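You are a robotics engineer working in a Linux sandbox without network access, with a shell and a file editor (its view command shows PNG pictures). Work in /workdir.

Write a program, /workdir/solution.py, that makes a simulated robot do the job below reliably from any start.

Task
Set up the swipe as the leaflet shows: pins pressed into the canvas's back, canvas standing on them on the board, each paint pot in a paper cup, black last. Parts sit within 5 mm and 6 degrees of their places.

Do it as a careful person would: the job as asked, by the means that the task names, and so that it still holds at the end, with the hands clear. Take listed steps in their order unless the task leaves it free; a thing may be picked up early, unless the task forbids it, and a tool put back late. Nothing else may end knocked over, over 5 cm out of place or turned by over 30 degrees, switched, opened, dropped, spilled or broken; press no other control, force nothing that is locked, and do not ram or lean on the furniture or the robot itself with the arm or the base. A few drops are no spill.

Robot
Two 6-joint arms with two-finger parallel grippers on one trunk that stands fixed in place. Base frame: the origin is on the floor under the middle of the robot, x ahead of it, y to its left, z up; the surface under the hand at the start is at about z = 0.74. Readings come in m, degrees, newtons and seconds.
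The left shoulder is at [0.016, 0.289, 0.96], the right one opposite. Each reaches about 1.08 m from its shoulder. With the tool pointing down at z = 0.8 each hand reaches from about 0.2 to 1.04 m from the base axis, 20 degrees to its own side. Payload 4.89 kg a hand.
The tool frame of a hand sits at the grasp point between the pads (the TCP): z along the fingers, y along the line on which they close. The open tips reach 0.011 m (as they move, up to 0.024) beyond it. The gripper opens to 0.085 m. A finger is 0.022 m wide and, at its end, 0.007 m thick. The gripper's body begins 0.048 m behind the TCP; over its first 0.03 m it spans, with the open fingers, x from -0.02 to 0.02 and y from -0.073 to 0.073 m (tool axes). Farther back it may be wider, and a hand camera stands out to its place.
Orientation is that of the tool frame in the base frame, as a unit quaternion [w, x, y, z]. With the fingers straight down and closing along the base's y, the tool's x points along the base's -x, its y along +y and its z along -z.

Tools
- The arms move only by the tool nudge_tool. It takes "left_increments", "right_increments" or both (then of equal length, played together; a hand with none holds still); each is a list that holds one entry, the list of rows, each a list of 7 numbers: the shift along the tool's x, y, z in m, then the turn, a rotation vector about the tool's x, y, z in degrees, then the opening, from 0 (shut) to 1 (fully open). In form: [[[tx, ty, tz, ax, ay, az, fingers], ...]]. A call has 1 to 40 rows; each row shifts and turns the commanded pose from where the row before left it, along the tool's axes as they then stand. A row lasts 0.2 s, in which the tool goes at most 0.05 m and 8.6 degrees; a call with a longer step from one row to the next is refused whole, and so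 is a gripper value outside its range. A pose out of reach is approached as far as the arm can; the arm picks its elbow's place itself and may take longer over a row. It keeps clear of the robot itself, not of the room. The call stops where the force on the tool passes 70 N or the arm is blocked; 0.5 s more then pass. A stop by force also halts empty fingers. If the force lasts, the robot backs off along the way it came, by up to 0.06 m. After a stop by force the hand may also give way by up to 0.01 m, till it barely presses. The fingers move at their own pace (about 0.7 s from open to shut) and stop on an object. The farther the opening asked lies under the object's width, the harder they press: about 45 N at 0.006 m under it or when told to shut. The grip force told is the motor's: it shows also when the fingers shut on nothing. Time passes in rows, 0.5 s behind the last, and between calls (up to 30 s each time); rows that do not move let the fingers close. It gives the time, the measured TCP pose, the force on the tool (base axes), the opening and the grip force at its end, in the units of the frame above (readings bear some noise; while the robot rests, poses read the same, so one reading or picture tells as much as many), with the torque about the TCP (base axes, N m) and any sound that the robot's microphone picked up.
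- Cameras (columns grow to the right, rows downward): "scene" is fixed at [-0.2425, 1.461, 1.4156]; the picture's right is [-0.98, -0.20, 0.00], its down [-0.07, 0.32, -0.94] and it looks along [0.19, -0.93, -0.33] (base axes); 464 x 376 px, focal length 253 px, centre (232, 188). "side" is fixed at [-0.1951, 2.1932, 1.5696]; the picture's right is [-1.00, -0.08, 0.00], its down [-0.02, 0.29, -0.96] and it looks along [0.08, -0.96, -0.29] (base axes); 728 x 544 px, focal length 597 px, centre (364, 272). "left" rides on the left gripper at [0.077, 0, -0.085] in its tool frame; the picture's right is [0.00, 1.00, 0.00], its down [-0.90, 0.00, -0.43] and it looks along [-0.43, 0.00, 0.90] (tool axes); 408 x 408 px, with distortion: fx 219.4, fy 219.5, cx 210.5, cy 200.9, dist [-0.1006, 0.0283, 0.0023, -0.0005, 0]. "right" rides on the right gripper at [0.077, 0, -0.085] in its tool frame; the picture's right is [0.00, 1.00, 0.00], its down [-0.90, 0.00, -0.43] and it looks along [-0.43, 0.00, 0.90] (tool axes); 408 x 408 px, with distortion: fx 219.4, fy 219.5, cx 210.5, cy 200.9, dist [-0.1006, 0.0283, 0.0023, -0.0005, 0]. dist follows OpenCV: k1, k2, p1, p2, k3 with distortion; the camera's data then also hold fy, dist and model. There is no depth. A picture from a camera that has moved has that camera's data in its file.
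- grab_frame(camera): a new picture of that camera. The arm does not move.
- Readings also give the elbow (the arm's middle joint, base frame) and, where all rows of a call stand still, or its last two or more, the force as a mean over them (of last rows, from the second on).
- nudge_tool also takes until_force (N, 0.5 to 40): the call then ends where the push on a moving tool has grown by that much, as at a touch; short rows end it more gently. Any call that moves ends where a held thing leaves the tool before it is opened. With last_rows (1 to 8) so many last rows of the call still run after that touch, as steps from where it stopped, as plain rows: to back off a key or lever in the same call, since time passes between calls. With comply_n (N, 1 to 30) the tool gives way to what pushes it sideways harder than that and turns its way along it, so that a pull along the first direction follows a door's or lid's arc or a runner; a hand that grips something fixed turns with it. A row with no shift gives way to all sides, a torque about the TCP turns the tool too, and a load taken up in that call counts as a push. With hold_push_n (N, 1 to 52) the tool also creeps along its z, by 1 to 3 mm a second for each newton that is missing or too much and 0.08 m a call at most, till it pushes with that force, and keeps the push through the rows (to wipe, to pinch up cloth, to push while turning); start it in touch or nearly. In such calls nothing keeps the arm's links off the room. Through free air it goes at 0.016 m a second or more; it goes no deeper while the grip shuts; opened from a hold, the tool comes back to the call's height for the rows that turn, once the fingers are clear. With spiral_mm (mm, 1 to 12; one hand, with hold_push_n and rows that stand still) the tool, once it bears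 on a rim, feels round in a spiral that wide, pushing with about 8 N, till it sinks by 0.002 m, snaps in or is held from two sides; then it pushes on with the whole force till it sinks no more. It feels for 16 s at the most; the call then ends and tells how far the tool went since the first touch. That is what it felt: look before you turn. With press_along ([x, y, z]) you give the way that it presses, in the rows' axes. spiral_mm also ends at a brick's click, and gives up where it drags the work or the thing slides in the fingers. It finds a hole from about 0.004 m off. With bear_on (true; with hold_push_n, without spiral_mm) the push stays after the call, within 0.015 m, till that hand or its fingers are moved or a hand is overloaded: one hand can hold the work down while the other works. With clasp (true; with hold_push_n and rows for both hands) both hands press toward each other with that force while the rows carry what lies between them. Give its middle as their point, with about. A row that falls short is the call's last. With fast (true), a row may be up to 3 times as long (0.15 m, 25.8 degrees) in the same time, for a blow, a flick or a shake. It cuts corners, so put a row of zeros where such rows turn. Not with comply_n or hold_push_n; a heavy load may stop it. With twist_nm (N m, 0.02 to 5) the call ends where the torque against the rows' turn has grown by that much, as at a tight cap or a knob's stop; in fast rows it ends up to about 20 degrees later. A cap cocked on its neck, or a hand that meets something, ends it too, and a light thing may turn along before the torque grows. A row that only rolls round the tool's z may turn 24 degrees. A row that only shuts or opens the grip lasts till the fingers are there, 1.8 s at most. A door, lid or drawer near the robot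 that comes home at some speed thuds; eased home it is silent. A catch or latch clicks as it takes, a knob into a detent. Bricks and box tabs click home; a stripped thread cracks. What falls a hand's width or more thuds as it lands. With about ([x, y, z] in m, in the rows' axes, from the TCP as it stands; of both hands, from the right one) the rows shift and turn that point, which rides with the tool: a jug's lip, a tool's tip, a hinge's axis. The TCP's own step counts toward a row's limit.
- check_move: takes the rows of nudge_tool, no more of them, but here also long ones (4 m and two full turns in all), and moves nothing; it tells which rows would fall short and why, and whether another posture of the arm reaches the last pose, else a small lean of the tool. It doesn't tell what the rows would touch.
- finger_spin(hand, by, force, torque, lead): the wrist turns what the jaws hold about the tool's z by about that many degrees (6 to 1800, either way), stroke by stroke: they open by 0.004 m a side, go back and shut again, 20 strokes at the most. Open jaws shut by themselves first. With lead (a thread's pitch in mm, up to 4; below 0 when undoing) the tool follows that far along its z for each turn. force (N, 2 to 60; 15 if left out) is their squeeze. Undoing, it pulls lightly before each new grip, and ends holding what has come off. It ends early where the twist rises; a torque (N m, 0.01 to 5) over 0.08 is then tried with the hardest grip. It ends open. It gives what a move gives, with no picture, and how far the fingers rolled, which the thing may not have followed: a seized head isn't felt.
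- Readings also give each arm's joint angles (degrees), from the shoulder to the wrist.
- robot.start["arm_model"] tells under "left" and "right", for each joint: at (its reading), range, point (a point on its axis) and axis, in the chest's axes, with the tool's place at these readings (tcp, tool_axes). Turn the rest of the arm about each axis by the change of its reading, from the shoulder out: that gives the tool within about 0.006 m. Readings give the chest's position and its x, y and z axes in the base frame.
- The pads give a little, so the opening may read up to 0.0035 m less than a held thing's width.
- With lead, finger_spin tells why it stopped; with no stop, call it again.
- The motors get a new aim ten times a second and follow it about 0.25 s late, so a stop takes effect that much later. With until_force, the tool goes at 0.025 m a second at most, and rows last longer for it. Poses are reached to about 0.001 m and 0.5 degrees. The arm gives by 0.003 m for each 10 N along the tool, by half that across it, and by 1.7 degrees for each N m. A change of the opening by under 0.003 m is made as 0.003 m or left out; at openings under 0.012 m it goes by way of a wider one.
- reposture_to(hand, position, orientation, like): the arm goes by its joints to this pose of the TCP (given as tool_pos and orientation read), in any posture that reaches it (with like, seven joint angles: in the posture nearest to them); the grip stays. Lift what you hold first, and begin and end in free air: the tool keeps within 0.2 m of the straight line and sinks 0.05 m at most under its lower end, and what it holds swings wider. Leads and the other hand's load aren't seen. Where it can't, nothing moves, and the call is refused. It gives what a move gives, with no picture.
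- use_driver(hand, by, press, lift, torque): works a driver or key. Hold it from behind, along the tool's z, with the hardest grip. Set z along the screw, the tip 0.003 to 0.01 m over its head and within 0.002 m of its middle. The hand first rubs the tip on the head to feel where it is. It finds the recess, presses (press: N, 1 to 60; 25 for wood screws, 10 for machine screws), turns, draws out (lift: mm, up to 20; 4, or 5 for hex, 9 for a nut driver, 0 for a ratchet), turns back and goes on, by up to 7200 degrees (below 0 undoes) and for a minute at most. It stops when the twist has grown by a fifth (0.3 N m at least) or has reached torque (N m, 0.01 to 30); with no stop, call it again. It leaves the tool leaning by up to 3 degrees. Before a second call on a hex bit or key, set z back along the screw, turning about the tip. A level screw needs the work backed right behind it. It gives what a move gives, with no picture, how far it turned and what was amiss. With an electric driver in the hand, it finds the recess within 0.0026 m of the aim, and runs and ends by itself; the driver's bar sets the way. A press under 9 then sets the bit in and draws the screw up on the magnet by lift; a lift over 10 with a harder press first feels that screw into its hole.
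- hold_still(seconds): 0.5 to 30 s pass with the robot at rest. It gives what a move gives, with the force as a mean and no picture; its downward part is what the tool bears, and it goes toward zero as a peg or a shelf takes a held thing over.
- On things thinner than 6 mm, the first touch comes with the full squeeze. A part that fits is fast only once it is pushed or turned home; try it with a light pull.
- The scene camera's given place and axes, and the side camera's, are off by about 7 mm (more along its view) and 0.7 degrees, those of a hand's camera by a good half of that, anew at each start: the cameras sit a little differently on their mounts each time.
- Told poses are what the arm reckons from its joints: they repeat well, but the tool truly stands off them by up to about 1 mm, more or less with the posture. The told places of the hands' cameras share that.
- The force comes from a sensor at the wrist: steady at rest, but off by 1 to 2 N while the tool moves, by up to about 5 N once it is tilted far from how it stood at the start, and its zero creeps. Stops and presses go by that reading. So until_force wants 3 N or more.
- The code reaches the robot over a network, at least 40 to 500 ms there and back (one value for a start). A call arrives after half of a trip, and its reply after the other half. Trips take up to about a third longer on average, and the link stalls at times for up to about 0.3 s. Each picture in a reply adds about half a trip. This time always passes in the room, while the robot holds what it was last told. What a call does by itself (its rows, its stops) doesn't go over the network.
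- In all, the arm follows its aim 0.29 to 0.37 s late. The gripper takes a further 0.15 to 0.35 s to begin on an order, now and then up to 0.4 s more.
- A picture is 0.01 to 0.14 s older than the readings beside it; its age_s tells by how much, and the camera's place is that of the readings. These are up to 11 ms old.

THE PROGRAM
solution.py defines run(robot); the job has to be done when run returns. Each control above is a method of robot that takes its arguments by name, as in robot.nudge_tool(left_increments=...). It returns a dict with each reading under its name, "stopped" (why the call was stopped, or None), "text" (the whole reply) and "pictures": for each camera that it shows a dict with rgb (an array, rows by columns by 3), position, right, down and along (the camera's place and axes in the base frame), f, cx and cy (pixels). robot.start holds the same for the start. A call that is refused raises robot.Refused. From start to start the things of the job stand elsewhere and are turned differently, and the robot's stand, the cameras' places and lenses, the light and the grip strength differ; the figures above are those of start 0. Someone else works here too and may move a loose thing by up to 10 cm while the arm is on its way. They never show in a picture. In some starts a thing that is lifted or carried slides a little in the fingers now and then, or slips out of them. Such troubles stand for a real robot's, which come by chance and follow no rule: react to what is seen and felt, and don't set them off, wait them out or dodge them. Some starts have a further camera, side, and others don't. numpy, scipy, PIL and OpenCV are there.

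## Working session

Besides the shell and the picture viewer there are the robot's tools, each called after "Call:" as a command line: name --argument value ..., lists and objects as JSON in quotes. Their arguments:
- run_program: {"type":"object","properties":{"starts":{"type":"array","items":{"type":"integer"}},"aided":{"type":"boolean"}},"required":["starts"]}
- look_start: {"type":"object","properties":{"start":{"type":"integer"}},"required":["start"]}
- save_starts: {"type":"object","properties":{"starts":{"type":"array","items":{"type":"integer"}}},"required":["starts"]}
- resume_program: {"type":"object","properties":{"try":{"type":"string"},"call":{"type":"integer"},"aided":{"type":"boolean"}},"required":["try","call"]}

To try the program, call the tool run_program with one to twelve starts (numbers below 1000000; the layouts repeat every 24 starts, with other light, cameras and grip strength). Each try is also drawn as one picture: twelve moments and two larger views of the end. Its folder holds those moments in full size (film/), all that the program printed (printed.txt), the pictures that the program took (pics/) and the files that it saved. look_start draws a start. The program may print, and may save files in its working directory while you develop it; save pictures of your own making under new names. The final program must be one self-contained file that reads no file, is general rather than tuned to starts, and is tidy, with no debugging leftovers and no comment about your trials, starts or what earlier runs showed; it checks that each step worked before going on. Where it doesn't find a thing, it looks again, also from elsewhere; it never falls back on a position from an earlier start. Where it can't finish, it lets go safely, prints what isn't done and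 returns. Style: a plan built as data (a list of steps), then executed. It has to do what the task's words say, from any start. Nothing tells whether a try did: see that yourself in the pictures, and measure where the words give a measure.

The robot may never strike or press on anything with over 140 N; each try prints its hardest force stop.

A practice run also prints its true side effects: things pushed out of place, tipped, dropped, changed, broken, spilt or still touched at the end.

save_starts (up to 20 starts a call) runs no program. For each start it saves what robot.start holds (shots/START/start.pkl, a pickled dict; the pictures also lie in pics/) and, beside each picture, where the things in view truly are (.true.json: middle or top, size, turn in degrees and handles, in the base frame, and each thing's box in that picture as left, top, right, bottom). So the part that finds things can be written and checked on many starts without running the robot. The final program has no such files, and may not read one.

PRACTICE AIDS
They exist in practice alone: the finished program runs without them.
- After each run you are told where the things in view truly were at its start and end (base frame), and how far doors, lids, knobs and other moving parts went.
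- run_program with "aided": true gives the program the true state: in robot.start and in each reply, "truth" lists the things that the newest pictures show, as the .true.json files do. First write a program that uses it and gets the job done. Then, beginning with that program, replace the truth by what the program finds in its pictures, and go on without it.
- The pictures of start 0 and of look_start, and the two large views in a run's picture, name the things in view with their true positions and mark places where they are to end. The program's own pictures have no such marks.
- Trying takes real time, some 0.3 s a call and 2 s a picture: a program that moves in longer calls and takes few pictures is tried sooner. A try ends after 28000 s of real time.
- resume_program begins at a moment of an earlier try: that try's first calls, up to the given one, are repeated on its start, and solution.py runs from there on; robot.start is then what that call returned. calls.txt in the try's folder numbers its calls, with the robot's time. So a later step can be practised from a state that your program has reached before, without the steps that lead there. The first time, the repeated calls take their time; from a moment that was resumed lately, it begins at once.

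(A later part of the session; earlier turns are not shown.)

```bash
cd /workdir && cat src/e_scene.py src/f_planner.py
```

```text
# ---------------------------------------------------------------- what is known of the table

def clearance(points, prisms):
    """Distances of points from the nearest prism; a prism is x, y, yaw, two half sizes, a rounding and its top."""
    x, y = points[..., 0, None] - prisms[:, 0], points[..., 1, None] - prisms[:, 1]
    cos, sin = heading(prisms[:, 2]).T[:2]
    along, across = np.abs(x * cos + y * sin) - prisms[:, 3], np.abs(y * cos - x * sin) - prisms[:, 4]
    beside = np.hypot(np.maximum(along, 0), np.maximum(across, 0)) + np.minimum(np.maximum(along, across), 0) - prisms[:, 5]
    above = points[..., 2, None] - prisms[:, 6]
    return np.where(np.minimum(beside, above) > 0, np.hypot(beside, above), np.maximum(beside, above)).min(-1, initial=1.0)


def slab(frame, centre, half, top):
    return [*placed(frame, centre), frame[2], *half, 0.0, top]


class Scene:
    """The frames of the board, the block and the canvas (lying on its face, or standing on its pins), and the small things.

    A hole or a well is "empty", holds a "pin", a "cup" or a "pot" in a cup, or is "unknown" till it has been seen."""

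    def __init__(self):
        self.board = self.block = self.lying = self.standing = None
        self.holes, self.wells = ["unknown"] * len(HOLES), ["unknown"] * len(WELLS)
        self.loose, self.misses = [], []

    def without(self, thing):
        other = copy.copy(self)
        other.loose = [loose for loose in self.loose if loose is not thing]
        return other

    def home(self, kind, k):
        """A pin, cup or pot as it is to sit in its place number k."""
        frame, pattern = (self.lying, HOLES) if kind == "pin" else (self.board, WELLS)
        return Thing(kind, at_height(placed(frame, pattern[k]), SEATED[kind]), -UP, LEAFLET_ORDER[k] if kind == "pot" else "")

    def prisms(self):
        rows, things = [], list(self.loose)
        if self.board is not None:
            rows += [slab(self.board, [0, 0.045], [0.175, 0.1035], BOARD_TOP), slab(self.board, WELLS[2], [0.175, 0.035], RACK_TOP)]
            things += [self.home("cup" if state == "cup" else "pot", k) for k, state in enumerate(self.wells) if state != "empty"]
        if self.block is not None:
            rows.append(slab(self.block, [0, 0], BLOCK_BOX[:2], BLOCK_TOP))
        if self.standing is not None:
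            rows.append(slab(self.standing, [0, 0], CANVAS_HALF, CANVAS_FACE))
        if self.lying is not None:
            for way in np.vstack([np.eye(2), -np.eye(2)]):
                bar = np.where(way, CANVAS_BAR / 2, CANVAS_HALF)
                rows.append(slab(self.lying, way * (CANVAS_HALF - bar), bar, CANVAS_BACK))
            things += [self.home("pin", k) for k, state in enumerate(self.holes) if state != "empty"]
        for thing in things:
            length, radius = OUTLINES[thing.kind].max(0)
            top = max(thing.at[2], thing.at[2] + length * thing.axis[2]) + radius * np.hypot(*thing.axis[:2])
            rows.append([*thing.middle[:2], bearing(thing.axis), np.hypot(*thing.axis[:2]) * length / 2, 0, radius, top])
        return np.array(rows).reshape(-1, 7)

    def ground(self, point):
        """The height of the table, or of the flat thing on it, at a point."""
        return max([TABLE] + [prism[6] for prism in self.prisms() if not prism[5] and clearance(at_height(point, TABLE), prism[None]) < 0])

    def stock(self, kind, colour=""):
        return [thing for thing in self.loose if (thing.kind, thing.colour) == (kind, colour)]

    def wanted(self, kind, colour=""):
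        """How many loose things of a kind and colour there can still be."""
        if kind == "pin":
            return len(HOLES) - self.holes.count("pin")
        return sum(state in ("empty", "unknown") if kind == "cup" else state != "pot" and colour == own
                   for state, own in zip(self.wells, LEAFLET_ORDER))

    def missing(self, kind):
        """Whether a loose thing of a kind is yet to be found."""
        return any(len(self.stock(kind, colour)) < self.wanted(kind, colour) for colour in (LEAFLET_ORDER if kind == "pot" else [""]))

    def in_sight(self, view, thing):
        """Whether a picture ought to show a thing plainly."""
        ray = thing.at + unit(view.eye - thing.at) * np.linspace(0.01, 0.15, 15)[:, None]
        return view.grain(thing.at) < 0.0022 and view.shows(thing.rings()).all() and clearance(ray, self.without(thing).prisms()).min() > 0.01

    def merge(self, view, kind, found):
        """Takes in what a picture shows of one kind; things go that it should have shown, or that are doubtful and too many."""
        for thing in [thing for thing in self.loose if thing.kind == kind]:
            thing.score -= 0.4 * self.in_sight(view, thing)
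            if thing.score < 0 or any(apart(thing.middle, new.middle) < 1.4 * OUTLINES[kind][0, 1] for new in found):
                self.loose.remove(thing)
        self.loose += found
        for colour in {thing.colour for thing in self.loose if thing.kind == kind}:
            for thing in sorted(self.stock(kind, colour), key=lambda thing: -thing.score)[self.wanted(kind, colour):]:
                if thing.score < (0.7 if thing.lying and kind != "pin" else 0.45):
                    self.loose.remove(thing)

    def note_canvas_and_pins(self, view, around, reach):
        """Takes in the loose pins, and the canvas if it is seen lying on its face; gives those pins and whether it is."""
        readings = see_pins(view, self.ground)
        frame = see_canvas(view, [seated for _, seated in readings if seated.score > 0.65], around, reach) if reach else None
        if frame is not None:
            last = 0 if self.lying is None else self.lying[2]
            self.lying, self.standing = np.array([*frame[:2], last + wrap(frame[2] - last, 180)]), None
        for k, hole in enumerate([] if self.lying is None else at_height(placed(self.lying, HOLES), CANVAS_BACK)):
            there = [reading for reading in readings if reading[1].score > 0.6 and apart(reading[1].at, hole) < 0.004]
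            readings = [reading for reading in readings if reading not in there]
            if frame is not None and (there or see_hole(view, hole, 0.003) is not None):
                self.holes[k] = "pin" if there else "empty"
        pins = [pin for pin, _ in readings if pin.score > 0.62 and np.linalg.norm(pin.at[:2]) < 1.25]
        self.merge(view, "pin", pins)
        return pins, frame is not None

    def note_block(self, view, around, reach):
        if self.block is not None:
            if not view.shows(at_height(placed(self.block, CORNERS * BLOCK_BOX[:2]), BLOCK_TOP)).all():
                return
            frame, share = fit_slab(view, BLOCK_BOX, self.block, BLOCK_TOP, 0.004)
            if share > 0.55:
                self.block = frame
                return
        frame = see_slab(view, "warm", BLOCK_BOX, BLOCK_TOP, around, reach)
        if frame is not None and (self.block is not None or self.ground(frame) == TABLE):
            self.block = frame

    def note_rack(self, view):
        """Takes in what the wells hold; gives the numbers of those that the picture shows plainly."""
        wells, states = placed(self.board, WELLS), {}
        empty = [Thing("empty", mark[:3], -UP) for mark in find_marks(view, "well", WELL_EDGE, wells[2], 0.16, 0.55)]
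        for thing in empty + see_cups(view, SEATED["cup"], wells[2], 0.16) + see_pots(view, SEATED["pot"], wells[2], 0.16):
            k = int(apart(wells, thing.at).argmin())
            if apart(wells[k], thing.at) < 0.0045:
                stray = self.wells[k] == "cup" and thing.colour not in ("", LEAFLET_ORDER[k])
                states[k] = "cup" if stray else thing.kind
                if stray:
                    self.loose = [other for other in self.loose if other.colour != thing.colour] + [thing]
        note("   rack", states)
        for k, state in states.items():
            self.wells[k] = state
        return list(states)

    def note_cups_and_pots(self, view, around, reach, fallen=()):
        """Takes in the loose cups and pots, and gives them; the kinds named as fallen are looked for on their sides and on flat things too."""
        racked = [self.home(state, k) for k, state in enumerate(self.wells) if state in SEATED]
        others = [at_height(well, z) for well in placed(self.board, WELLS) for z in (WELL_EDGE, SEATED["cup"], SEATED["pot"])]
        found = []
        for kind, see in (("pot", see_pots), ("cup", see_cups)):
            for z in (TABLE, BOARD_TOP, CANVAS_FACE) if kind in fallen else (TABLE,):
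                taken = view.pixels(others + [thing.at for thing in found])
                found += [thing for thing in see(view, z + OUTLINES[kind][-1, 0], around, reach)
                          if self.ground(thing.at) == z and apart(taken, view.pixels(thing.at)).min() * view.grain(thing.at) > 0.01]
        cues = Cues(view, found + racked)
        for kind in ("pot", "cup"):
            if kind in fallen:
                found += see_fallen(cues, kind, self.ground, around, min(reach, 0.25))
            else:
                fits = [cues.settle(thing) for thing in self.loose if thing.kind == kind and thing.lying]
                found += [fit for fit in fits if fit.score > FALLEN_SCORE[kind]]
            self.merge(view, kind, [thing for thing in found if thing.kind == kind])
        return found

    def confirm_board(self, view):
        """Whether a picture shows the board where it is thought to be; its frame is brought up to date."""
        points, marks = board_points(self.board), {}
        for k, (point, state) in enumerate(zip(points, ["spot"] * len(HOLES) + self.wells)):
            if state in ("cup", "pot"):
                top = at_height(point, SEATED[state])
                ring = fit_ring(view, "pale", top, LID_DISC, 1) if state == "pot" else fit_ring(view, "light", top, CUP_RIM, 0, 0.003)
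                if ring and ring[2] > 0.6 and apart(ring[0], top) < 0.0035:
                    marks[k] = point
            else:
                mark = (fit_spot if state == "spot" else fit_well)(view, point)
                if mark is not None and apart(mark, point) < 0.003:
                    marks[k] = mark
        if len(marks) > 1:
            self.board = fit_frame(BOARD_MARKS[[*marks] * 2 + [*range(len(points))]], [*marks.values()] * 2 + [*points])
        note("   board marks", list(marks), self.board)
        return len(marks) > 1

# ---------------------------------------------------------------- choosing grasps

@dataclass
class Style:
    """A way to hold a thing: where along its axis, how deep the tips go, the gaps (open, asked, expected), its cost,
    the yaws off square and the greatest lean."""
    station: float
    depth: float
    opening: float
    closing: float
    width: float
    cost: float = 0.0
    skews: tuple = (0,)
    lean: float = 55.0


# Ways to hold a thing by its top, by its kind and by whether it lies on its side.
STYLES = {
    ("pin", True): [Style(0.003, 0.0088, 0.038, 0.012, 0.0195), Style(0.003, 0.0088, 0.027, 0.012, 0.0195, 1.0)],
    ("pin", False): [Style(0.003, 0.0088, 0.038, 0.012, 0.0195)],
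    ("cup", True): [Style(0.002, 0.018, 0.07, 0.048, 0.048), Style(0.002, 0.009, 0.062, 0.048, 0.048, 1.5)],
    ("cup", False): [Style(0.001, 0.019, 0.07, 0.048, 0.048), Style(0.001, 0.019, 0.062, 0.048, 0.048, 1.0)],
    ("pot", True): [Style(0.004, 0.018, 0.076, 0.05, 0.057), Style(0.004, 0.011, 0.066, 0.05, 0.057, 1.5)],
    ("pot", False): [Style(0.004, 0.013, 0.074, 0.05, 0.057), Style(0.004, 0.013, 0.066, 0.05, 0.057, 1.0)],
}
# Ways to take a fallen thing that is out of reach or hemmed in, good only for laying it down elsewhere.
RESCUES = {
    "pin": [Style(0.015, 0.008, 0.036, 0.01, 0.02, 1.5, (-20, 0, 20)),
            Style(0.017, 0.008, 0.05, 0.01, 0.03, 2.5, (-55, -40, 40, 55)),
            Style(0.022, 0.008, 0.055, 0.024, 0.044, 2.5, (70, 80, 90, 100, 110))],
    "cup": [Style(0.005, 0.016, 0.072, 0.048, 0.048, 2.0, (-15, 15)),
            Style(0.003, -0.008, 0.062, 0.046, 0.046, 4.0, lean=10)],
    "pot": [Style(0.045, 0.012, 0.06, 0.03, 0.045, 2.0, (-25, 0, 25)),
            Style(0.038, 0.008, FULL_GAP, 0.068, 0.076, 3.5, (90,)),
            Style(0.004, -0.006, 0.068, 0.048, 0.055, 4.0, lean=10)],
}
LEANS = np.arange(-55.0, 56, 5)
PRESSING_LEANS = (-55.0, -50.0)


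@dataclass(eq=False)
class Grasp:
    hand: Hand
    style: Style
    at: np.ndarray
    axes: np.ndarray
    cost: float


def pose_costs(prisms, hand, places, axes, gap, rise):
    """How awkward tool poses are, by the room that the joints and the fingers have; endless where there is none."""
    room = np.minimum(ease(hand.side, places, axes), ease(hand.side, places + UP * rise, axes))
    costs, able = np.full(len(places), np.inf), room > 1
    if able.any():
        points = places[able, None] + hand_points(gap) @ axes[able].transpose(0, 2, 1)
        near = prisms[apart(prisms, places[0]) < 0.3 + prisms[:, 3]]
        low = points[..., 2] < near[:, 6].max(initial=TABLE) + 0.03
        free = np.full(low.shape, 0.03)
        free[low] = np.minimum(clearance(points[low], near), 0.03)
        free = np.where(points[..., 2].min(1) > TABLE + 0.0008, free.min(1), 0)
        costs[able] = np.where(free > 0.001, 0.01 / np.maximum(free, 0.001) + 10 / room[able], np.inf)
    return costs


def grip_place(thing, style, axes):
    """Where the TCP belongs for tool axes, so that the pads meet the thing at the style's station and depth."""
    sine, cosine = -axes[..., 2, 0], -axes[..., 2, 2]
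    x = 0.0063 * sine
    z = tip_reach(style.width) - (style.depth - (0.011 - np.abs(x)) * np.abs(sine)) / cosine
    return thing.at + thing.axis * style.station - axes[..., 0] * x[..., None] - axes[..., 2] * z[..., None]


def grasps(scene, hands, thing, styles, leans=LEANS):
    """For each hand, style and lean the best grasp of a thing, the least awkward first; those like one that has missed it cost more."""
    found, prisms = [], scene.without(thing).prisms()
    for hand, style, lean in itertools.product(hands, styles, leans):
        if abs(lean) > style.lean:
            continue
        turns = [bearing(thing.axis) + half + np.array(style.skews) for half in (0, 180)] if thing.lying else [np.arange(0.0, 360, 10)]
        for yaws in turns:
            axes = facing(yaws, lean)
            places = grip_place(thing, style, axes)
            costs = pose_costs(prisms, hand, places, axes, style.opening, RISES[thing.kind]) + style.cost + (lean / 40) ** 2
            costs += 1.5 * (thing.at[1] * MIRROR[hand.side][1] < -0.1)
            for miss in scene.misses:
                costs += (1 + 2 * (miss.style is style)) * (apart(places, miss.at) < 0.03) * (np.abs(axes[..., 1] @ miss.axes[:, 1]) > 0.9)
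            best = costs.argmin()
            if np.isfinite(costs[best]):
                found.append(Grasp(hand, style, places[best], axes[best], costs[best]))
    return sorted(found, key=lambda grasp: grasp.cost)


def placings(scene, grasp, thing, goal):
    """The tool poses, all round, that bring a thing held in this grasp to a goal, with their costs and the thing's axes there."""
    axis = goal.axis
    if goal.lying:
        along = thing.axis if thing.lying else thing.axis[2] * grasp.axes[:, 2]
        axis = heading(bearing(along) + 180 * (thing.axis[2] > 0.9), np.degrees(np.arcsin(goal.axis[2])))
    turns = rot("z", np.arange(0.0, 360, 10)) @ turn_onto(thing.axis, axis)
    places, axes = goal.middle + turns @ (grasp.at - thing.middle), turns @ grasp.axes
    gap = max(grasp.style.width, 2 * OUTLINES[thing.kind][0, 1]) + 0.01
    costs = pose_costs(scene.without(thing).prisms(), grasp.hand, places, axes, gap, RISES[thing.kind])
    return places, axes, costs + (max(angle_between(axes[0, :, 2], -UP) - 50, 0) / 8) ** 2, turns @ thing.axis


def direct_grasp(scene, hands, thing, goal):
    """The best grasp that takes a thing to its goal in one go, or None; its cost includes that of the placing."""
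    best, pin = None, thing.kind == "pin"
    for grasp in grasps(scene, hands, thing, STYLES[thing.kind, thing.lying], PRESSING_LEANS if pin else LEANS):
        if best and grasp.cost >= best.cost:
            break
        if grasp.axes[:, 2] @ thing.axis > (0.6 if pin else 0.5):
            grasp.cost += placings(scene, grasp, thing, goal)[2].min()
            if grasp.cost < (best.cost if best else np.inf):
                best = grasp
    return best


def free_spots(scene, thing, toward, shunned=None):
    """Free places on the table around the board, the handiest first."""
    spots = at_height(placed(scene.board, lattice(np.arange(-0.48, 0.49, 0.03), np.arange(-0.11, 0.2, 0.03))), TABLE)
    room = clearance(spots, scene.without(thing).prisms())
    if shunned is not None:
        room = np.minimum(room, apart(spots, shunned) - 0.06)
    costs = apart(spots, thing.at) + apart(spots, toward) + 10 * np.maximum(0.09 - room, 0)
    return spots[[k for k in np.argsort(costs) if room[k] > OUTLINES[thing.kind][-1, 0] / 2 + 0.015]][:75:3]


def leavings(scene, grasp, thing, spot):
    """The ways to leave a held thing at a spot on the table, as (cost, the thing there): standing if it can be, else on its side."""
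    (height, slope), length = LYING[thing.kind], OUTLINES[thing.kind][-1, 0]
    if thing.kind != "pin" and grasp.style not in RESCUES[thing.kind] and grasp.axes[:, 2] @ thing.axis > 0.5:
        standing = Thing(thing.kind, spot + UP * length, -UP, thing.colour)
        cost = placings(scene, grasp, thing, standing)[2].min()
        return [(cost, standing)] if np.isfinite(cost) else []
    _, _, costs, ways = placings(scene, grasp, thing, centred(thing.kind, spot + UP * height, heading(0, slope)))
    return [(costs[k], centred(thing.kind, spot + UP * height, ways[k], thing.colour)) for k in np.flatnonzero(np.isfinite(costs))[::3]]


def way_station(scene, hands, thing, goal, onward=True):
    """Cost, grasp of a thing and the thing left in a free place, or None; from there it goes onward to a goal in one go, or is out of its way."""
    options = grasps(scene, hands, thing, STYLES[thing.kind, thing.lying] + RESCUES[thing.kind] * int(not thing.upright))
    spots = free_spots(scene, thing, goal.at) if onward else free_spots(scene, thing, thing.at, goal.at)
    plans = []
    for grasp, spot in itertools.product(options[:8], spots):
        for cost, left in leavings(scene, grasp, thing, spot):
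            cost += getattr(direct_grasp(scene.without(thing), hands, left, goal), "cost", np.inf) if onward else 0
            if np.isfinite(cost):
                plans.append((grasp.cost + cost, grasp, left))
        if len(plans) >= 3:
            break
    return min(plans, key=lambda plan: plan[0], default=None)
```

```bash
cd /workdir && cat src/d_things.py; cat dev.py
```

```text
# ---------------------------------------------------------------- finding things in a picture

BOARD_MARKS = np.vstack([HOLES, WELLS])
BOARD_HEIGHTS = np.array([SPOT_FLOOR] * len(HOLES) + [WELL_EDGE] * len(WELLS))


def board_points(frame):
    return np.column_stack([placed(frame, BOARD_MARKS), BOARD_HEIGHTS])


def see_board(view, around, reach, filled=()):
    """The board's frame and its spots and wells in view, by their numbers, or None; filled gives the wells that hold cups."""
    spots = find_marks(view, "spot", SPOT_FLOOR, around, reach, 0.4, 8)
    wells = find_marks(view, "well", WELL_EDGE, around, reach, 0.4, 8)
    tops = np.array([[*thing.at, 0] for thing in filled]).reshape(-1, 4)
    for pairs, _ in match_frames(BOARD_MARKS, [spots] * len(HOLES) + [np.vstack([wells, tops])] * len(WELLS), 0.004)[:4]:
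        fits = {k: (fit_spot if k < len(HOLES) else fit_well)(view, point) if point[3] else point[:3] for k, point in pairs.items()}
        fits = {k: point for k, point in fits.items() if point is not None}
        if len(fits) >= 5:
            frame = fit_frame(BOARD_MARKS[list(fits)], list(fits.values()))
            if min(fits) < len(HOLES) or abs(wrap(frame[2] + 90)) < 90:
                return frame, fits
    return None


def tune_mount(sightings, frame):
    """The camera mount's error and the board's frame that explain several sightings of the board, and what is left, in pixels."""
    seen = [(view, list(marks), view.pixels(np.array(list(marks.values())))) for view, marks in sightings]
    likely = np.array([0.005] * 3 + [0.5] * 3)

    def errors(state):
        points = board_points(state[6:])
        misses = [(view.pixels(points[numbers], state[:6]) - pixels).ravel() for view, numbers, pixels in seen]
        return np.concatenate([*misses, 0.2 * state[:6] / likely])

    fit = least_squares(errors, np.concatenate([np.zeros(6), frame]), x_scale=[*likely, 0.005, 0.005, 0.5], loss="soft_l1", f_scale=0.3)
    return fit.x[:6], fit.x[6:], float(np.percentile(np.abs(fit.fun), 85))


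HUES = {"green": 170, "teal": 191, "violet": 245, "magenta": 307}
FALLEN_SCORE = {"cup": 0.58, "pot": 0.45}


@dataclass(eq=False)
class Thing:
    """A pin, cup or pot: the middle of its top, and its axis from there to its needle or foot."""
    kind: str
    at: np.ndarray
    axis: np.ndarray
    colour: str = ""
    score: float = 1.0

    @property
    def upright(self):
        return self.axis[2] < -0.9

    @property
    def lying(self):
        return abs(self.axis[2]) <= 0.9

    @property
    def middle(self):
        return self.at + self.axis * OUTLINES[self.kind][-1, 0] / 2

    def rings(self):
        s, r = OUTLINES[self.kind].T[..., None, None]
        return self.at + (spokes(16) * r + UP * s) @ turn_onto(UP, self.axis).T

    def refit(self, view, spread, slack, squash=np.eye(3)):
        """This thing moved onto the edges that a picture shows; its score is the share of them that was found."""
        image, shape = ("red", 1) if self.kind == "pin" else ("tone", 0)
        at, axes, share = fit_outline(view, lambda *pose: round_edges(OUTLINES[self.kind], *pose),
                                      self.at, squash @ turn_onto(UP, self.axis), spread, slack, image, shape)
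        return Thing(self.kind, at, unit(axes[:, 2]), self.colour, share)


def centred(kind, middle, axis, colour=""):
    return Thing(kind, middle - axis * OUTLINES[kind][-1, 0] / 2, axis, colour)


def stances(kind):
    """How a thing can rest on a level top: the height of its middle and its axis."""
    (height, slope), length = LYING[kind], OUTLINES[kind][-1, 0]
    return [(length / 2, UP), (length / 2, -UP)] + [(height, axis) for axis in heading(np.arange(0, 360, 15), slope)]


def see_held(view, thing, station=None):
    """A thing as the camera of the hand that holds it shows it; given the station where it is held, it may have slid or swung about that."""
    axes, soft = view.tool_axes, thing.kind == "cup"
    squash = np.eye(3) - np.outer(axes[:, 1], axes[:, 1]) * (1 - view.gap / CUP_WIDE) * soft
    if station is None:
        return thing.refit(view, leeway([0.0007, 0.0005, 0.001], [0.3 if soft else 1] * 3, axes), 0.004, squash)
    swings = [turn_by(axes[:, 1] * turn) @ thing.axis for turn in (0, -12, 12, -25, 25)] + [unit(axes[:, 1] * axes[2, 1] - UP)]
    guesses = [Thing(thing.kind, thing.at + (thing.axis - axis) * station - UP * slide, axis, thing.colour) for axis in swings for slide in (0, 0.006)]
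    return max((guess.refit(view, leeway([0.003, 0.0005, 0.003], [1, 8, 1], axes), 0.006, squash) for guess in guesses), key=lambda fit: fit.score)


def pin_blue(view):
    red, green, blue = np.moveaxis(view.tone, -1, 0)
    return ((blue - red > 0.65) & (blue - green > 0.35) & (green - red > 0.1)).astype(np.uint8)


def overlap(view, mask, thing):
    """How well a thing's silhouette and a mask agree around it, from 0 to 1."""
    rings = view.pixels(thing.rings())
    low, high = rings.min((0, 1)), rings.max((0, 1))
    zoom, corner = 48 / (high - low).max(), (low + high) / 2 - 0.75 * (high - low).max()
    drawn = np.zeros((72, 72), np.uint8)
    for pair in zip(rings, rings[1:]):
        hull = cv2.convexHull(np.round((np.vstack(pair) - corner) * zoom * 16).astype(np.int32))
        cv2.fillConvexPoly(drawn, hull, 1, shift=4)
    seen = cv2.warpAffine(mask.astype(np.float32), np.column_stack([np.eye(2), -corner]) * zoom, drawn.shape)
    return float(np.minimum(seen, drawn).sum() / np.maximum(seen, drawn).sum())


def see_pins(view, ground):
    """Each pin in a picture, read in two ways: as a loose one and as one seated in the canvas; ground gives the height under a point."""
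    count, labels, stats, centres = cv2.connectedComponentsWithStats(cv2.morphologyEx(pin_blue(view), cv2.MORPH_CLOSE, np.ones((3, 3))))
    readings = []
    for k in range(1, count):
        rough = view.on_plane(centres[k], TABLE + 0.012)
        if view.grain(rough) > 0.004 or not 2e-4 < stats[k, cv2.CC_STAT_AREA] * view.grain(rough) ** 2 < 2.5e-3:
            continue
        mask, floor = labels == k, ground(view.on_plane(centres[k], CANVAS_BACK + 0.012))
        seated = centred("pin", view.on_plane(centres[k], CANVAS_BACK + PIN_BODY / 2), -UP)
        guesses = [centred("pin", view.on_plane(centres[k], z + height), axis)
                   for z in {TABLE, floor} for height, axis in stances("pin") if axis[2] > 0]
        guesses = sorted(guesses, key=lambda pin: -overlap(view, mask, pin))
        opposite = next((pin for pin in guesses if pin.axis @ guesses[0].axis < -0.7), guesses[0])
        fits = [pin.refit(view, leeway([0.004, 0.004, 0], [0, 0, 15]), 0.004) for pin in (seated, *guesses[:2], opposite)]
        for pin in fits:
            pin.score = (0.4 * pin.score + 0.6 * overlap(view, mask, pin)) * (view.shows(pin.rings()).mean() > 0.8)
        readings.append((max(fits[1:], key=lambda pin: pin.score), fits[0]))
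    return readings


def fit_box(view, half, at, axes, spread, slack):
    return fit_outline(view, lambda *pose: box_edges(half, *pose), at, axes, spread, slack)


def fit_slab(view, half, frame, top, slack):
    """A level box's frame, moved onto the edges that a picture shows, and the share of them that was found."""
    spread = leeway([slack / 2, slack / 2, 0], [0, 0, 300 * slack])
    at, axes, share = fit_box(view, half, at_height(frame, top - half[2]), rot("z", frame[2]), spread, slack)
    return np.array([*at[:2], bearing(axes[:, 0])]), share


def see_hole(view, around, reach):
    """The middle of the canvas's hole near a point, or None."""
    marks = find_marks(view, "hole", CANVAS_BACK, around, reach, 0.25, 1)
    return fit_hole(view, marks[0]) if len(marks) else None


def see_canvas(view, pins, around, reach):
    """The frame of the canvas that lies on its face, from its holes and the pins that may be seated in it, or None."""
    holes = [fit_hole(view, mark) for mark in find_marks(view, "hole", CANVAS_BACK, around, reach, 0.35, 30)]
    corners = np.array([hole for hole in holes if hole is not None] + [pin.at for pin in pins]).reshape(-1, 3)
    for pairs, frame in match_frames(HOLES, [corners] * len(HOLES), 0.002)[:30]:
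        outlined, share = fit_slab(view, CANVAS_BOX, frame, CANVAS_BACK, 0.003)
        if apart(outlined, frame) < 0.003 and share + 0.15 * len(pairs) > 1.0:
            return frame if len(pairs) > 2 else outlined
    return None


def see_slab(view, image, half, top, around, reach):
    """The frame of a level box that stands out in an image, or None."""
    frame, score = find_slab(view, image, half[:2], top, around, reach, 0.25)
    frame, share = fit_slab(view, half, frame, top, 0.01)
    note("   slab", image, frame, round(score, 2), round(share, 2))
    return frame if score > 0.3 and share > 0.55 else None


def paint_colour(view, paint, white):
    """The name of the colour at some points beside those of a lid's white ring, or None if it is no paint's."""
    paint, white = view.sample("rgb", paint).reshape(-1, 3), np.median(view.sample("rgb", white), 0)
    shade = np.median(paint[np.argsort(paint.min(1))[:len(paint) // 2]], 0) / np.maximum(white, 1)
    hue, strength, value = cv2.cvtColor(shade.astype(np.float32).reshape(1, 1, 3), cv2.COLOR_RGB2HSV).ravel()
    if value < 0.3:
        return "black" if white[0] + 8 < 1.45 * (white[2] + 8) else None
    name = min(HUES, key=lambda name: abs(wrap(hue - HUES[name])))
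    return name if strength > 0.45 and abs(wrap(hue - HUES[name])) < 20 else None


def see_pots(view, z, around, reach):
    """The upright pots whose lids lie in the plane z."""
    pots = []
    for mark in find_marks(view, "lid", z, around, reach, 0.6, 16):
        ring = fit_ring(view, "pale", mark, LID_DISC - 0.001, 1)
        if ring and ring[2] > 0.6 and 0.7 < ring[1] / LID_DISC < 1.08:
            disc, near, far = view.sample("pale", ring[0] + spokes(24) * np.array([0.012, 0.0235, 0.0265])[:, None, None])
            colour = paint_colour(view, ring[0] + spokes(16) * np.array([0.005, 0.01, 0.015])[:, None, None], ring[0] + spokes(24) * 0.025)
            if colour and np.median(far - disc) > 0.6 * np.median(near - disc) > 0.1:
                body = Thing("pot", ring[0], -UP).refit(view, leeway([0.001, 0.001, 0], [0, 0, 0]), 0.002)
                pots.append(Thing("pot", ring[0], -UP, colour, mark[3] * ring[2] * (0.5 + 0.5 * body.score)))
    return [pot for pot in pots if pot.score > 0.45]


def see_cups(view, z, around, reach):
    """The upright, empty cups whose rims lie in the plane z."""
    cups = []
    for mark in find_marks(view, "rim", z, around, reach, 0.2, 20):
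        ring = fit_ring(view, "light", mark, CUP_RIM, 0, 0.003)
        if ring and ring[2] > 0.6 and abs(ring[1] - CUP_RIM) < 0.0015:
            inside, rim = (np.median(view.sample("tone", ring[0] + spokes(16) * radius), 0) for radius in (0.012, ring[1]))
            body = Thing("cup", ring[0], -UP).refit(view, leeway([0.001, 0.001, 0], [0, 0, 0]), 0.002)
            if np.ptp(inside - rim) < 0.4 and np.mean(rim - inside) < 1.9:
                cups.append(Thing("cup", ring[0], -UP, score=ring[2] * body.score))
    return [cup for cup in cups if cup.score > 0.5]


def wall_points(view, thing, stations):
    """Points on the side of a thing's wall that faces the camera: a row round it for each station."""
    front = unit(np.cross(thing.axis, np.cross(view.eye - thing.middle, thing.axis)))
    ways = heading(np.linspace(-60, 60, 7))[:, :2] @ [front, np.cross(thing.axis, front)]
    return thing.at + (thing.axis * stations[:, None])[:, None] + ways * np.interp(stations, *OUTLINES[thing.kind].T)[:, None, None]


class Cues:
    """What tells a fallen cup or pot in a picture: the run of its edges, and where it shows white or paint beside the table's colour."""

    def __init__(self, view, standing):
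        tone = cv2.GaussianBlur(view.tone, (0, 0), 1.0)
        slope = np.gradient(tone, axis=1) + 1j * np.gradient(tone, axis=0)
        edges = gaussian_filter((slope ** 2).sum(-1) / ((np.abs(slope) ** 2).sum(-1) + 0.02 ** 2), 1.0)
        shade = np.exp(tone - np.median(tone[view.light > np.percentile(view.light, 45)], 0))
        hue, strength, value = np.moveaxis(cv2.cvtColor(shade, cv2.COLOR_RGB2HSV), -1, 0)
        white, paint = (value > 0.45) & (strength < 0.22), (value < 0.3) | (strength > 0.3) & (abs(hue - 240) < 90)
        covered = np.zeros(edges.shape, np.uint8)
        for thing in standing:
            cv2.fillConvexPoly(covered, cv2.convexHull(np.round(view.pixels(thing.rings())).reshape(-1, 2).astype(np.int32)), 1)
        covered = cv2.dilate(covered, np.ones((3, 3))) > 0
        self.view, self.edges = view, np.where(covered, 0, edges)
        self.white, self.paint = (np.where(covered, 0.6, mask) for mask in (white, paint))

    def read(self, layer, points, shifts):
        columns, rows = np.moveaxis(np.round(self.view.pixels(points).reshape(-1, 2) + shifts[:, None]).astype(int), -1, 0)
        return layer[np.clip(rows, 0, layer.shape[0] - 1), np.clip(columns, 0, layer.shape[1] - 1)]

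    def match(self, thing, shifts=np.zeros((1, 2))):
        """How well a thing fits the picture, for some shifts in pixels."""
        view, length = self.view, OUTLINES[thing.kind][-1, 0]
        points, normals = round_edges(OUTLINES[thing.kind], thing.at, turn_onto(UP, thing.axis), view.eye)
        along = (view.pixels(points + 0.001 * np.cross(normals, unit(points - view.eye))) - view.pixels(points)) @ [1, 1j]
        votes = -(self.read(self.edges, points, shifts) * np.conj(along) / along).real
        sides = np.round(np.angle(along / ((view.pixels(thing.middle) - view.pixels(thing.at)) @ [1, 1j]), deg=True) / 90) % 4
        worst = np.min([votes[:, sides == side].mean(1) for side in np.unique(sides)], 0)
        edges = np.maximum(0.7 * votes.mean(1) + 0.3 * worst, 0)
        top, wall = np.split(wall_points(view, thing, np.array([0.07, 0.25, 0.45, 0.65, 0.9]) * length), [1])
        body = self.paint if thing.kind == "pot" else self.white
        return edges * self.read(body, wall, shifts).mean(1) * np.minimum(0.3 + self.read(self.white, top, shifts).mean(1), 1)

    def settle(self, guess):
        """A guess fitted to the picture and scored; a pot must show a paint, and a cup a wall that is smooth and round."""
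        view, fit = self.view, guess.refit(self.view, leeway([0.003, 0.003, 0.002], [5, 5, 8]), 0.005)
        wall = wall_points(view, fit, np.linspace(0.25, 0.85, 8) * OUTLINES[fit.kind][-1, 0])
        fit.score = (0.4 * fit.score + 0.8 * self.match(fit)[0]) * (view.shows(fit.rings()).mean() > 0.9)
        if fit.kind == "pot":
            fit.colour = paint_colour(view, wall, wall_points(view, fit, np.array([0.004]))[0])
            fit.score *= fit.colour is not None
        else:
            tones = view.sample("light", wall)
            across = np.median(tones, 0)
            rough, bow = np.median(np.abs(tones - across).mean(0)), across[2:5].mean() - across[[0, -1]].mean()
            fit.score *= np.clip(1.4 - 6 * rough, 0, 1) * np.clip(0.6 + 3 * bow, 0, 1)
        return fit


def see_fallen(cues, kind, ground, around, reach):
    """The cups or pots that lie on their side, on the table or on a flat thing."""
    view, guesses, steps = cues.view, [], np.arange(-reach, reach + 0.01, 0.05)
    for tile in at_height(lattice(steps, steps) + around[:2], TABLE + 0.025):
        shifts = lattice(*[np.arange(-1, 1, 2 * view.grain(tile) / 0.028) * 0.028 / view.grain(tile)] * 2)
        if apart(tile, around) < reach + 0.02 and view.shows(tile) and (kind == "cup" or cues.read(cues.paint, tile, shifts).mean() > 0.1):
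            for z, (height, axis) in itertools.product({ground(tile + 0.025 * way) for way in spokes(4)}, stances(kind)[2:]):
                middle = at_height(tile, z + height)
                scores = cues.match(centred(kind, middle, axis), shifts)
                middle = view.on_plane(view.pixels(middle) + shifts[scores.argmax()], middle[2])
                if scores.max() > 0.15 and ground(middle) == z:
                    guesses.append(centred(kind, middle, axis))
                    guesses[-1].score = scores.max()
    fits, things = [], []
    for guess in sorted(guesses, key=lambda guess: -guess.score):
        if len(fits) < 40 and sum(apart(guess.middle, fit.middle) < 0.025 for fit in fits) < 8:
            fits += [cues.settle(guess), cues.settle(centred(kind, guess.middle, guess.axis * [-1, -1, 1]))]
    for thing in sorted(fits, key=lambda fit: -fit.score):
        if thing.score > FALLEN_SCORE[kind] and all(apart(thing.middle, other.middle) > 0.035 for other in things):
            things.append(thing)
    return things
import glob,json,pickle,time,os
exec(''.join(open(f).read() for f in sorted(glob.glob('/workdir/src/*.py'))))
from tools import sheet,load,pics,truth
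np.set_printoptions(precision=4,suppress=True,linewidth=200)
def trace(h): pass
def rundir(run): return glob.glob(f"/workdir/runs/{run:03d}_*" if isinstance(run,int) else f"/workdir/runs/{run}")[0]
def VP(run,n,mount=None):
    f=glob.glob(f'{rundir(run)}/**/v{n:03d}.pkl',recursive=True)[0]
    d=pickle.load(open(f,'rb')); v=View(d['picture'],d['mount'] if mount is None else mount,d['gap'],d['at'],d['axes']); v.side=d['side']; v.truth=d['truth']; v.number=n; return v
def bgr(v): return np.ascontiguousarray(v.rgb[...,::-1]).astype(np.uint8)
def show(run,ns,cols=3,s=1.2,**k):
    ims=[]
    for n in ns:
        im=bgr(VP(run,n)); cv2.putText(im,f'{run}/{n}',(3,14),0,0.45,(0,0,255),1); ims.append(im)
    sheet(ims,cols=cols,s=s,**k)
def note(*a): pass
def draw(v,things,im=None,s=3,col=(0,255,0)):
    if im is None: im=cv2.resize(bgr(v),None,fx=s,fy=s,interpolation=cv2.INTER_CUBIC)
    for t in things:
        pts=round_edges(OUTLINES[t.kind],t.at,turn_onto(UP,t.axis),v.eye)[0] if isinstance(t,Thing) else np.asarray(t)
        for p in (v.pixels(pts)+0.5)*s-0.5: cv2.circle(im,(int(round(p[0])),int(round(p[1]))),1,col,-1)
    return im
def crop(v,t,half=0.035,size=160,things=None):
    c=v.pixels(t.middle if isinstance(t,Thing) else t); r=half/v.grain(t.middle if isinstance(t,Thing) else t); z=size/2/r
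    M=np.array([[z,0,size/2-z*c[0]],[0,z,size/2-z*c[1]]]); im=cv2.warpAffine(bgr(v),M,(size,size),flags=cv2.INTER_CUBIC)
    for x in (things if things is not None else [t]):
        pts=round_edges(OUTLINES[x.kind],x.at,turn_onto(UP,x.axis),v.eye)[0] if isinstance(x,Thing) else np.asarray(x).reshape(-1,3)
        for p in v.pixels(pts)@M[:,:2].T+M[:,2]: cv2.circle(im,(int(round(p[0])),int(round(p[1]))),1,(0,0,255),-1)
    return im
def VS(n,side):
    st=pickle.load(open(f'/workdir/shots/{n}/start.pkl','rb')); w,x,y,z=st[side+'_orientation']
    return View(st['pictures'][side],np.zeros(6),0.085,np.array(st[side+'_tool_pos']),Rotation.from_quat([x,y,z,w]).as_matrix())
```

```bash
cd /workdir && cat src/c_vision.py
```

```text
# ---------------------------------------------------------------- pictures

class View:
    """A hand camera's picture, placed by the tool's pose and the present estimate of the mount's error."""

    def __init__(self, picture, mount, gap, tool_at, tool_axes):
        self.mount, self.gap, self.tool_at, self.tool_axes = mount, gap, tool_at, tool_axes
        self.told_axes = Rotation.from_matrix(np.array([picture[k] for k in ("right", "down", "along")]).T).as_matrix()
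        self.focal = np.array([picture["f"], picture.get("fy", picture["f"])], float)
        self.centre = np.array([picture["cx"], picture["cy"]], float) - 0.5
        self.lens = np.asarray(picture.get("dist", np.zeros(5)), float)
        self.rgb = np.asarray(picture["rgb"], np.float32)
        self.tone = np.log(self.rgb + 8)
        self.light = np.log(self.rgb.mean(2) + 8)
        self.pale = self.tone.min(2)
        self.warm = self.tone[..., 0] - self.tone[..., 2]
        self.red = np.ascontiguousarray(self.rgb[..., 0]) / 100

    def pose(self, mount=None):
        mount = self.mount if mount is None else mount
        return self.tool_at + self.tool_axes @ CAMERA_AT + self.told_axes @ mount[:3], self.told_axes @ turn_by(mount[3:])

    @property
    def eye(self):
        return self.pose()[0]

    def pixels(self, points, mount=None):
        origin, axes = self.pose(mount)
        local = (np.asarray(points, float) - origin) @ axes
        depth = np.maximum(local[..., 2], 1e-4)
        x, y = np.clip(local[..., 0] / depth, -3, 3), np.clip(local[..., 1] / depth, -3, 3)
        k1, k2, p1, p2, k3 = self.lens
        r2 = x * x + y * y
        gain = 1 + r2 * (k1 + r2 * (k2 + r2 * k3))
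        bent = np.stack([x * gain + 2 * p1 * x * y + p2 * (r2 + 2 * x * x),
                         y * gain + 2 * p2 * x * y + p1 * (r2 + 2 * y * y)], -1)
        return bent * self.focal + self.centre

    def on_plane(self, pixel, z):
        bent = (np.asarray(pixel, float).reshape(1, 1, 2) - self.centre) / self.focal
        flat = cv2.undistortPointsIter(bent, np.eye(3), self.lens, None, None, (3, 30, 1e-8)).ravel()
        origin, axes = self.pose()
        ray = axes @ at_height(flat, 1.0)
        return origin + ray * (z - origin[2]) / min(ray[2], -1e-3)

    def shows(self, points):
        """Whether points lie in the picture and clear of the hand's own fingers."""
        pixels = self.pixels(points)
        x, y = np.moveaxis((pixels - self.centre) / self.focal, -1, 0)
        inside = ((pixels > 1) & (pixels < np.array(self.light.shape[::-1]) - 2)).all(-1)
        tips = self.tool_at + np.array([[0.011, -self.gap / 2, tip_reach(self.gap)],
                                        [0.011, self.gap / 2, tip_reach(self.gap)]]) @ self.tool_axes.T
        (left, top), (right, _) = (self.pixels(tips) - self.centre) / self.focal
        between = (x > left + 0.07 * (right - left) + 0.02) & (x < right - 0.07 * (right - left) - 0.02) & (y < 0.65)
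        beside = np.maximum(np.maximum(left - x, x - right) - 0.12, 0)
        return inside & ((y < top - 0.025 + np.minimum(0.5 * beside, 0.15)) | between)

    def sample(self, image, points):
        pixels = self.pixels(points).astype(np.float32)
        grid = pixels.reshape(-1, pixels.shape[-2], 2)
        values = cv2.remap(getattr(self, image), grid[..., 0], grid[..., 1], cv2.INTER_LINEAR, borderMode=cv2.BORDER_REPLICATE)
        return values.reshape(pixels.shape[:-1] + getattr(self, image).shape[2:])

    def grain(self, point):
        """The size of a pixel at a point."""
        return float(np.linalg.norm(point - self.eye) / self.focal[0])


class Plane:
    """A view redrawn as a map of a level plane."""

    def __init__(self, view, image, z, around, reach, step):
        axis = np.arange(-reach, reach, step)
        self.step = step
        self.grid = at_height(np.stack(np.meshgrid(around[0] + axis, around[1] + axis, indexing="ij"), -1), z)
        self.values = cv2.GaussianBlur(view.sample(image, self.grid), (0, 0), 0.6)
        self.shown = view.shows(self.grid).astype(np.float32)

    def shifted(self, layer, offset):
        shift = np.array([[1, 0, -offset[1] / self.step], [0, 1, -offset[0] / self.step]])
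        return cv2.warpAffine(layer, shift, layer.shape[::-1])

    def match(self, probes, full, share):
        """How well each point fits a pattern of probes: an offset that is high in the image, then offsets that are lower."""
        total, squares, count = np.zeros((3,) + self.values.shape, np.float32)
        for high, *lower in probes:
            seen = self.shifted(self.shown, high) * self.shifted(self.shown, lower[-1]) > 0.99
            contrast = self.shifted(self.values, high) - sum(self.shifted(self.values, low) for low in lower) / len(lower)
            vote = seen * np.tanh(contrast / full)
            total += vote
            squares += vote * vote
            count += seen
        mean = total / np.maximum(count, 1)
        spread = np.sqrt(np.maximum(squares / np.maximum(count, 1) - mean * mean, 0))
        return (mean - 0.5 * spread) * (count >= share * len(probes)) * (0.7 + 0.3 * count / len(probes))


# Round features: the image they show in, a radius that is light, radii that are darker, the contrast that counts fully.
MARKS = {
    "hole": ("light", (0.0085, 0.0), 0.25),
    "spot": ("light", (0.008, 0.018), 0.4),
    "well": ("light", (0.028, 0.018), 0.3),
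    "rim": ("light", (0.0255, 0.021, 0.03), 0.08),
    "lid": ("pale", (0.025, 0.015), 0.4),
}


def find_marks(view, kind, z, around, reach, least, most=12):
    """Round features of a kind in the plane z, as rows of x, y, z and score, the best first."""
    image, radii, full = MARKS[kind]
    plane = Plane(view, image, z, around, reach + 0.035, 0.001 if reach < 0.15 else 0.0015)
    score = cv2.GaussianBlur(plane.match(spokes(20)[:, None] * np.array(radii)[:, None], full, 0.7), (0, 0), 1.0)
    window = np.ones((2 * int(min(radii[0], 0.02) / plane.step) + 1,) * 2, np.uint8)
    peaks = (score >= cv2.dilate(score, window)) & (score > least) & (apart(plane.grid, around) < reach)
    found = np.column_stack([plane.grid[peaks], score[peaks]])
    return found[np.argsort(-found[:, 3])][:most]


def find_slab(view, image, half, z, around, reach, full):
    """The level rectangle that stands out best in an image, as its frame and its score."""
    plane = Plane(view, image, z, around, reach + half[0], 0.003)
    sides = np.vstack([lattice(np.linspace(-0.85, 0.85, 6), [-1, 1]), lattice([-1, 1], [-0.5, 0, 0.5])])
    outward = np.trunc(sides)
    probes = np.stack([sides * half - 0.007 * outward, sides * half + 0.018 * outward], 1)
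    yaws = np.arange(-90.0, 90, 5)
    scores = np.array([cv2.GaussianBlur(plane.match(placed([0, 0, yaw], probes), full, 0.75), (0, 0), 2) for yaw in yaws])
    scores[:, apart(plane.grid, around) > reach] = -1
    turn, row, column = np.unravel_index(scores.argmax(), scores.shape)
    return np.array([*plane.grid[row, column, :2], yaws[turn]]), float(scores.max())


def fit_ring(view, image, centre, radius, shape, slack=0.004):
    """Fits a level circle to an edge (shape +1: lighter outside, -1: darker outside) or a light ridge (shape 0).

    Gives its centre, its radius and the share of it that was seen, or None."""
    centre, ways = np.array(centre[:3], float), spokes(48)
    step, blur = 0.0002, max(0.0005, 0.6 * view.grain(centre))
    for span in (slack, max(0.002, 2 * blur)):
        radii = radius + np.arange(-span - 3 * blur, span + 3 * blur, step)
        points = centre + ways[:, None] * radii[:, None]
        profile = gaussian_filter1d(view.sample(image, points).astype(float), blur / step, axis=1, mode="nearest")
        slope = np.gradient(profile, axis=1)
        strength = shape * slope if shape else -np.gradient(slope, axis=1)
        strength[:, np.abs(radii - radius) > span] = -1
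        best, top = radii[strength.argmax(1)], strength.max(1)
        usable = view.shows(centre + ways * radius) & (top > 0.15 * np.percentile(top, 75))
        if usable.sum() < 20:
            return None
        design, found = at_height(ways, 1.0)[usable], best[usable]
        triples = np.random.default_rng(0).integers(0, len(found), (60, 3))
        guesses = np.einsum("nij,nj->ni", np.linalg.pinv(design[triples]), found[triples])
        tolerance = max(0.0005, 0.6 * blur)
        errors = np.minimum(np.abs(guesses @ design.T - found), 1.5 * tolerance)
        fit = guesses[(errors ** 2).sum(1).argmin()]
        for _ in range(3):
            good = np.abs(design @ fit - found) < 1.5 * tolerance
            if good.sum() < 16:
                return None
            fit = np.linalg.lstsq(design[good], found[good], rcond=None)[0]
        centre[:2] += fit[:2]
        radius = fit[2]
    return centre, radius, good.sum() / len(ways)


def fit_hole(view, centre):
    """The middle of one of the canvas's holes near a point, or None."""
    centre = np.array(centre[:3], float)
    axis = np.arange(-0.0105, 0.0106, 0.0003)
    offsets = at_height(np.stack(np.meshgrid(axis, axis), -1), 0.0)
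    radius = np.linalg.norm(offsets, axis=-1)
    border, design = (radius > 0.0075) & (radius < 0.0105), at_height(offsets, 1.0)
    for _ in range(5):
        patch = view.sample("light", centre + offsets)
        dark = design @ np.linalg.lstsq(design[border], patch[border], rcond=None)[0] - patch
        depth = dark[radius < 0.005].max()
        weight = np.maximum(dark - 0.3 * depth, 0) * (radius < 0.0065)
        if depth < 0.12:
            return None
        centre += np.tensordot(weight, offsets, 2) / weight.sum()
    return centre if view.shows(centre + 0.007 * spokes(8)).all() and dark[border].std() < 0.25 * depth else None


def fit_spot(view, centre):
    ring = fit_ring(view, "light", centre, SPOT_RADIUS, -1)
    return ring[0] if ring and ring[2] > 0.6 and abs(ring[1] - SPOT_RADIUS) < 0.002 else None


def fit_well(view, centre):
    ring = fit_ring(view, "light", centre, WELL_RADIUS, 1, 0.005)
    return ring[0] if ring and ring[2] > 0.5 and abs(ring[1] - WELL_RADIUS) < 0.003 else None


def match_frames(local, candidates, tolerance):
    """Frames that lay a pattern on found points (a list of them for each of its points), as (matches, frame), best first."""
    results = []
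    for i, j in itertools.combinations(range(len(local)), 2):
        length = apart(local[i], local[j])
        for a, b in itertools.product(candidates[i], candidates[j]):
            if abs(apart(a, b) - length) < tolerance + 0.02 * length:
                pairs = {}
                for k, (point, found) in enumerate(zip(placed(fit_frame(local[[i, j]], [a, b]), local), candidates)):
                    if len(found) and apart(found, point).min() < 2 * tolerance + 0.01 * length:
                        pairs[k] = found[apart(found, point).argmin()]
                if len(pairs) > 1:
                    frame = fit_frame(local[list(pairs)], list(pairs.values()))
                    error = apart(placed(frame, local[list(pairs)]), list(pairs.values())).sum()
                    results.append((len(pairs) - error / (4 * tolerance), pairs, frame))
    return [(pairs, frame) for _, pairs, frame in sorted(results, key=lambda result: -result[0])]


def round_edges(outline, at, axes, eye):
    """Points and outward normals on the silhouette of a turned body, whose outline runs from at along its z; axes may squash it."""
    eye = np.linalg.solve(axes, eye - at)
    s, r = outline.T
    ring, ways = spokes(24), np.diff(outline, axis=0, prepend=[[s[0], 0]], append=[[s[-1], 0]])
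    axial, radial = unit(ways[:, ::-1] * [-1, 1]).T
    points, tangents = [], []
    for k in range(len(outline)):
        rim = ring * r[k] + UP * s[k]
        before, after = (np.sum((ring * radial[i] + UP * axial[i]) * (eye - rim), 1) for i in (k, k + 1))
        points += list(rim[before * after < 0])
        tangents += list(np.cross(UP, ring)[before * after < 0])
        cosine = (r[k] + axial[k + 1] / max(radial[k + 1], 1e-6) * (s[k] - eye[2])) / np.hypot(*eye[:2])
        if k + 1 < len(outline) and abs(cosine) < 1:
            count = int(np.linalg.norm(ways[k + 1]) / (0.25 * r[k]))
            for way in heading(bearing(eye) + np.degrees(np.arccos(cosine)) * np.array([-1, 1])):
                run = way * ways[k + 1, 1] + UP * ways[k + 1, 0]
                points += [way * r[k] + UP * s[k] + run * (i + 0.5) / count for i in range(count)]
                tangents += [run] * count
    points = np.array(points)
    normals = unit(np.cross(tangents, points - eye))
    normals *= np.sign(np.sum(normals * (points - UP * np.clip(points[:, 2:], s[0] + 0.002, s[-1] - 0.002)), 1))[:, None]
    rays = points[:, None] + unit(points - eye)[:, None] * np.linspace(-s[-1], s[-1], 61)[:, None]
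    hidden = np.hypot(rays[..., 0], rays[..., 1]) < np.interp(rays[..., 2], s, r, left=0, right=0) - 0.0008
    free = ~(hidden & (rays[..., 2] > s[0] + 0.0005) & (rays[..., 2] < s[-1] - 0.0005)).any(1)
    return points[free] @ axes.T + at, unit(normals[free] @ np.linalg.inv(axes))


def box_edges(half, at, axes, eye):
    """Points and outward normals on the silhouette of a box."""
    eye = (eye - at) @ axes
    points, normals = [], []
    for along, signs in itertools.product(range(3), CORNERS):
        across = [(along + 1) % 3, (along + 2) % 3]
        if np.prod(eye[across] * signs - half[across]) < 0:
            edge = np.zeros((int(half[along] / 0.006) + 1, 3))
            edge[:, across], edge[:, along] = half[across] * signs, np.linspace(-1, 1, len(edge)) * (half[along] - 0.007)
            normal = unit(np.cross(np.eye(3)[along], edge[0] - eye))
            points += list(edge)
            normals += [normal * np.sign(normal @ edge[0])] * len(edge)
    return np.array(points) @ axes.T + at, np.array(normals) @ axes.T


def fit_outline(view, edges, at, axes, spread, slack, image="tone", shape=0):
    """Moves a body till its edges lie on edges of the picture (shape +1: higher outside, -1: lower outside, 0: any).

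    The columns of spread are the likely errors of the given pose, as shifts and turns in radians.
    Gives the pose and the share of the edges in view that were found."""
    state, start, grain = np.zeros(spread.shape[1]), (at, axes), view.grain(at)
    share = 0.0
    for span in np.maximum(slack * np.array([1, 1, 0.6, 0.35, 0.2, 0.1, 0]), 1.8 * grain):
        points, normals = edges(at, axes, view.eye)
        shown = view.shows(points)
        if shown.sum() < 12:
            return at, axes, 0.0
        points, normals = points[shown], normals[shown]
        offsets = np.arange(-int(4 * span / grain) - 6, int(4 * span / grain) + 7) * grain / 4
        profile = view.sample(image, points[:, None] + normals[:, None] * offsets[:, None]).astype(float)
        slope = 4 * gaussian_filter1d(profile, 2.0, axis=1, order=1, mode="nearest")
        strength = np.maximum(shape * slope, 0) if shape else np.linalg.norm(slope, axis=-1)
        peaks = (strength >= np.roll(strength, 1, 1)) & (strength > np.roll(strength, -1, 1)) & (np.abs(offsets) <= span)
        best = (peaks * np.minimum(strength, 0.1 + 0.3 * strength) * np.exp(-(offsets / span) ** 2)).argmax(1)
        before, top, after = (strength[np.arange(len(best)), (best + i) % len(offsets)] for i in (-1, 0, 1))
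        found = offsets[best] + grain / 8 * np.clip((after - before) / (2 * top - before - after + 1e-9), -1, 1)
        sure = peaks[np.arange(len(best)), best] * np.clip(top / 0.02 - 0.5, 0, 1)
        design = np.hstack([normals, np.cross(points - at, normals)]) @ spread / grain
        step = np.zeros_like(state)
        for scale in np.geomspace(span / grain, max(0.5, 0.15 * span / grain), 5):
            weight = sure / (1 + ((found / grain - design @ step) / scale) ** 2) ** 2
            step = np.linalg.solve(design.T * weight @ design + np.eye(len(state)), design.T * weight @ found / grain - state)
        share = float(np.mean(sure * (np.abs(found / grain - design @ step) < 0.9)))
        state += step
        motion = spread @ state
        at, axes = start[0] + motion[:3], turn_by(np.degrees(motion[3:])) @ start[1]
    return at, axes, share


def leeway(shifts, turns, axes=np.eye(3)):
    """Likely errors of a pose, in metres along and degrees about the given axes."""
    return np.kron(np.eye(2), axes) * np.concatenate([shifts, np.radians(turns)])
```

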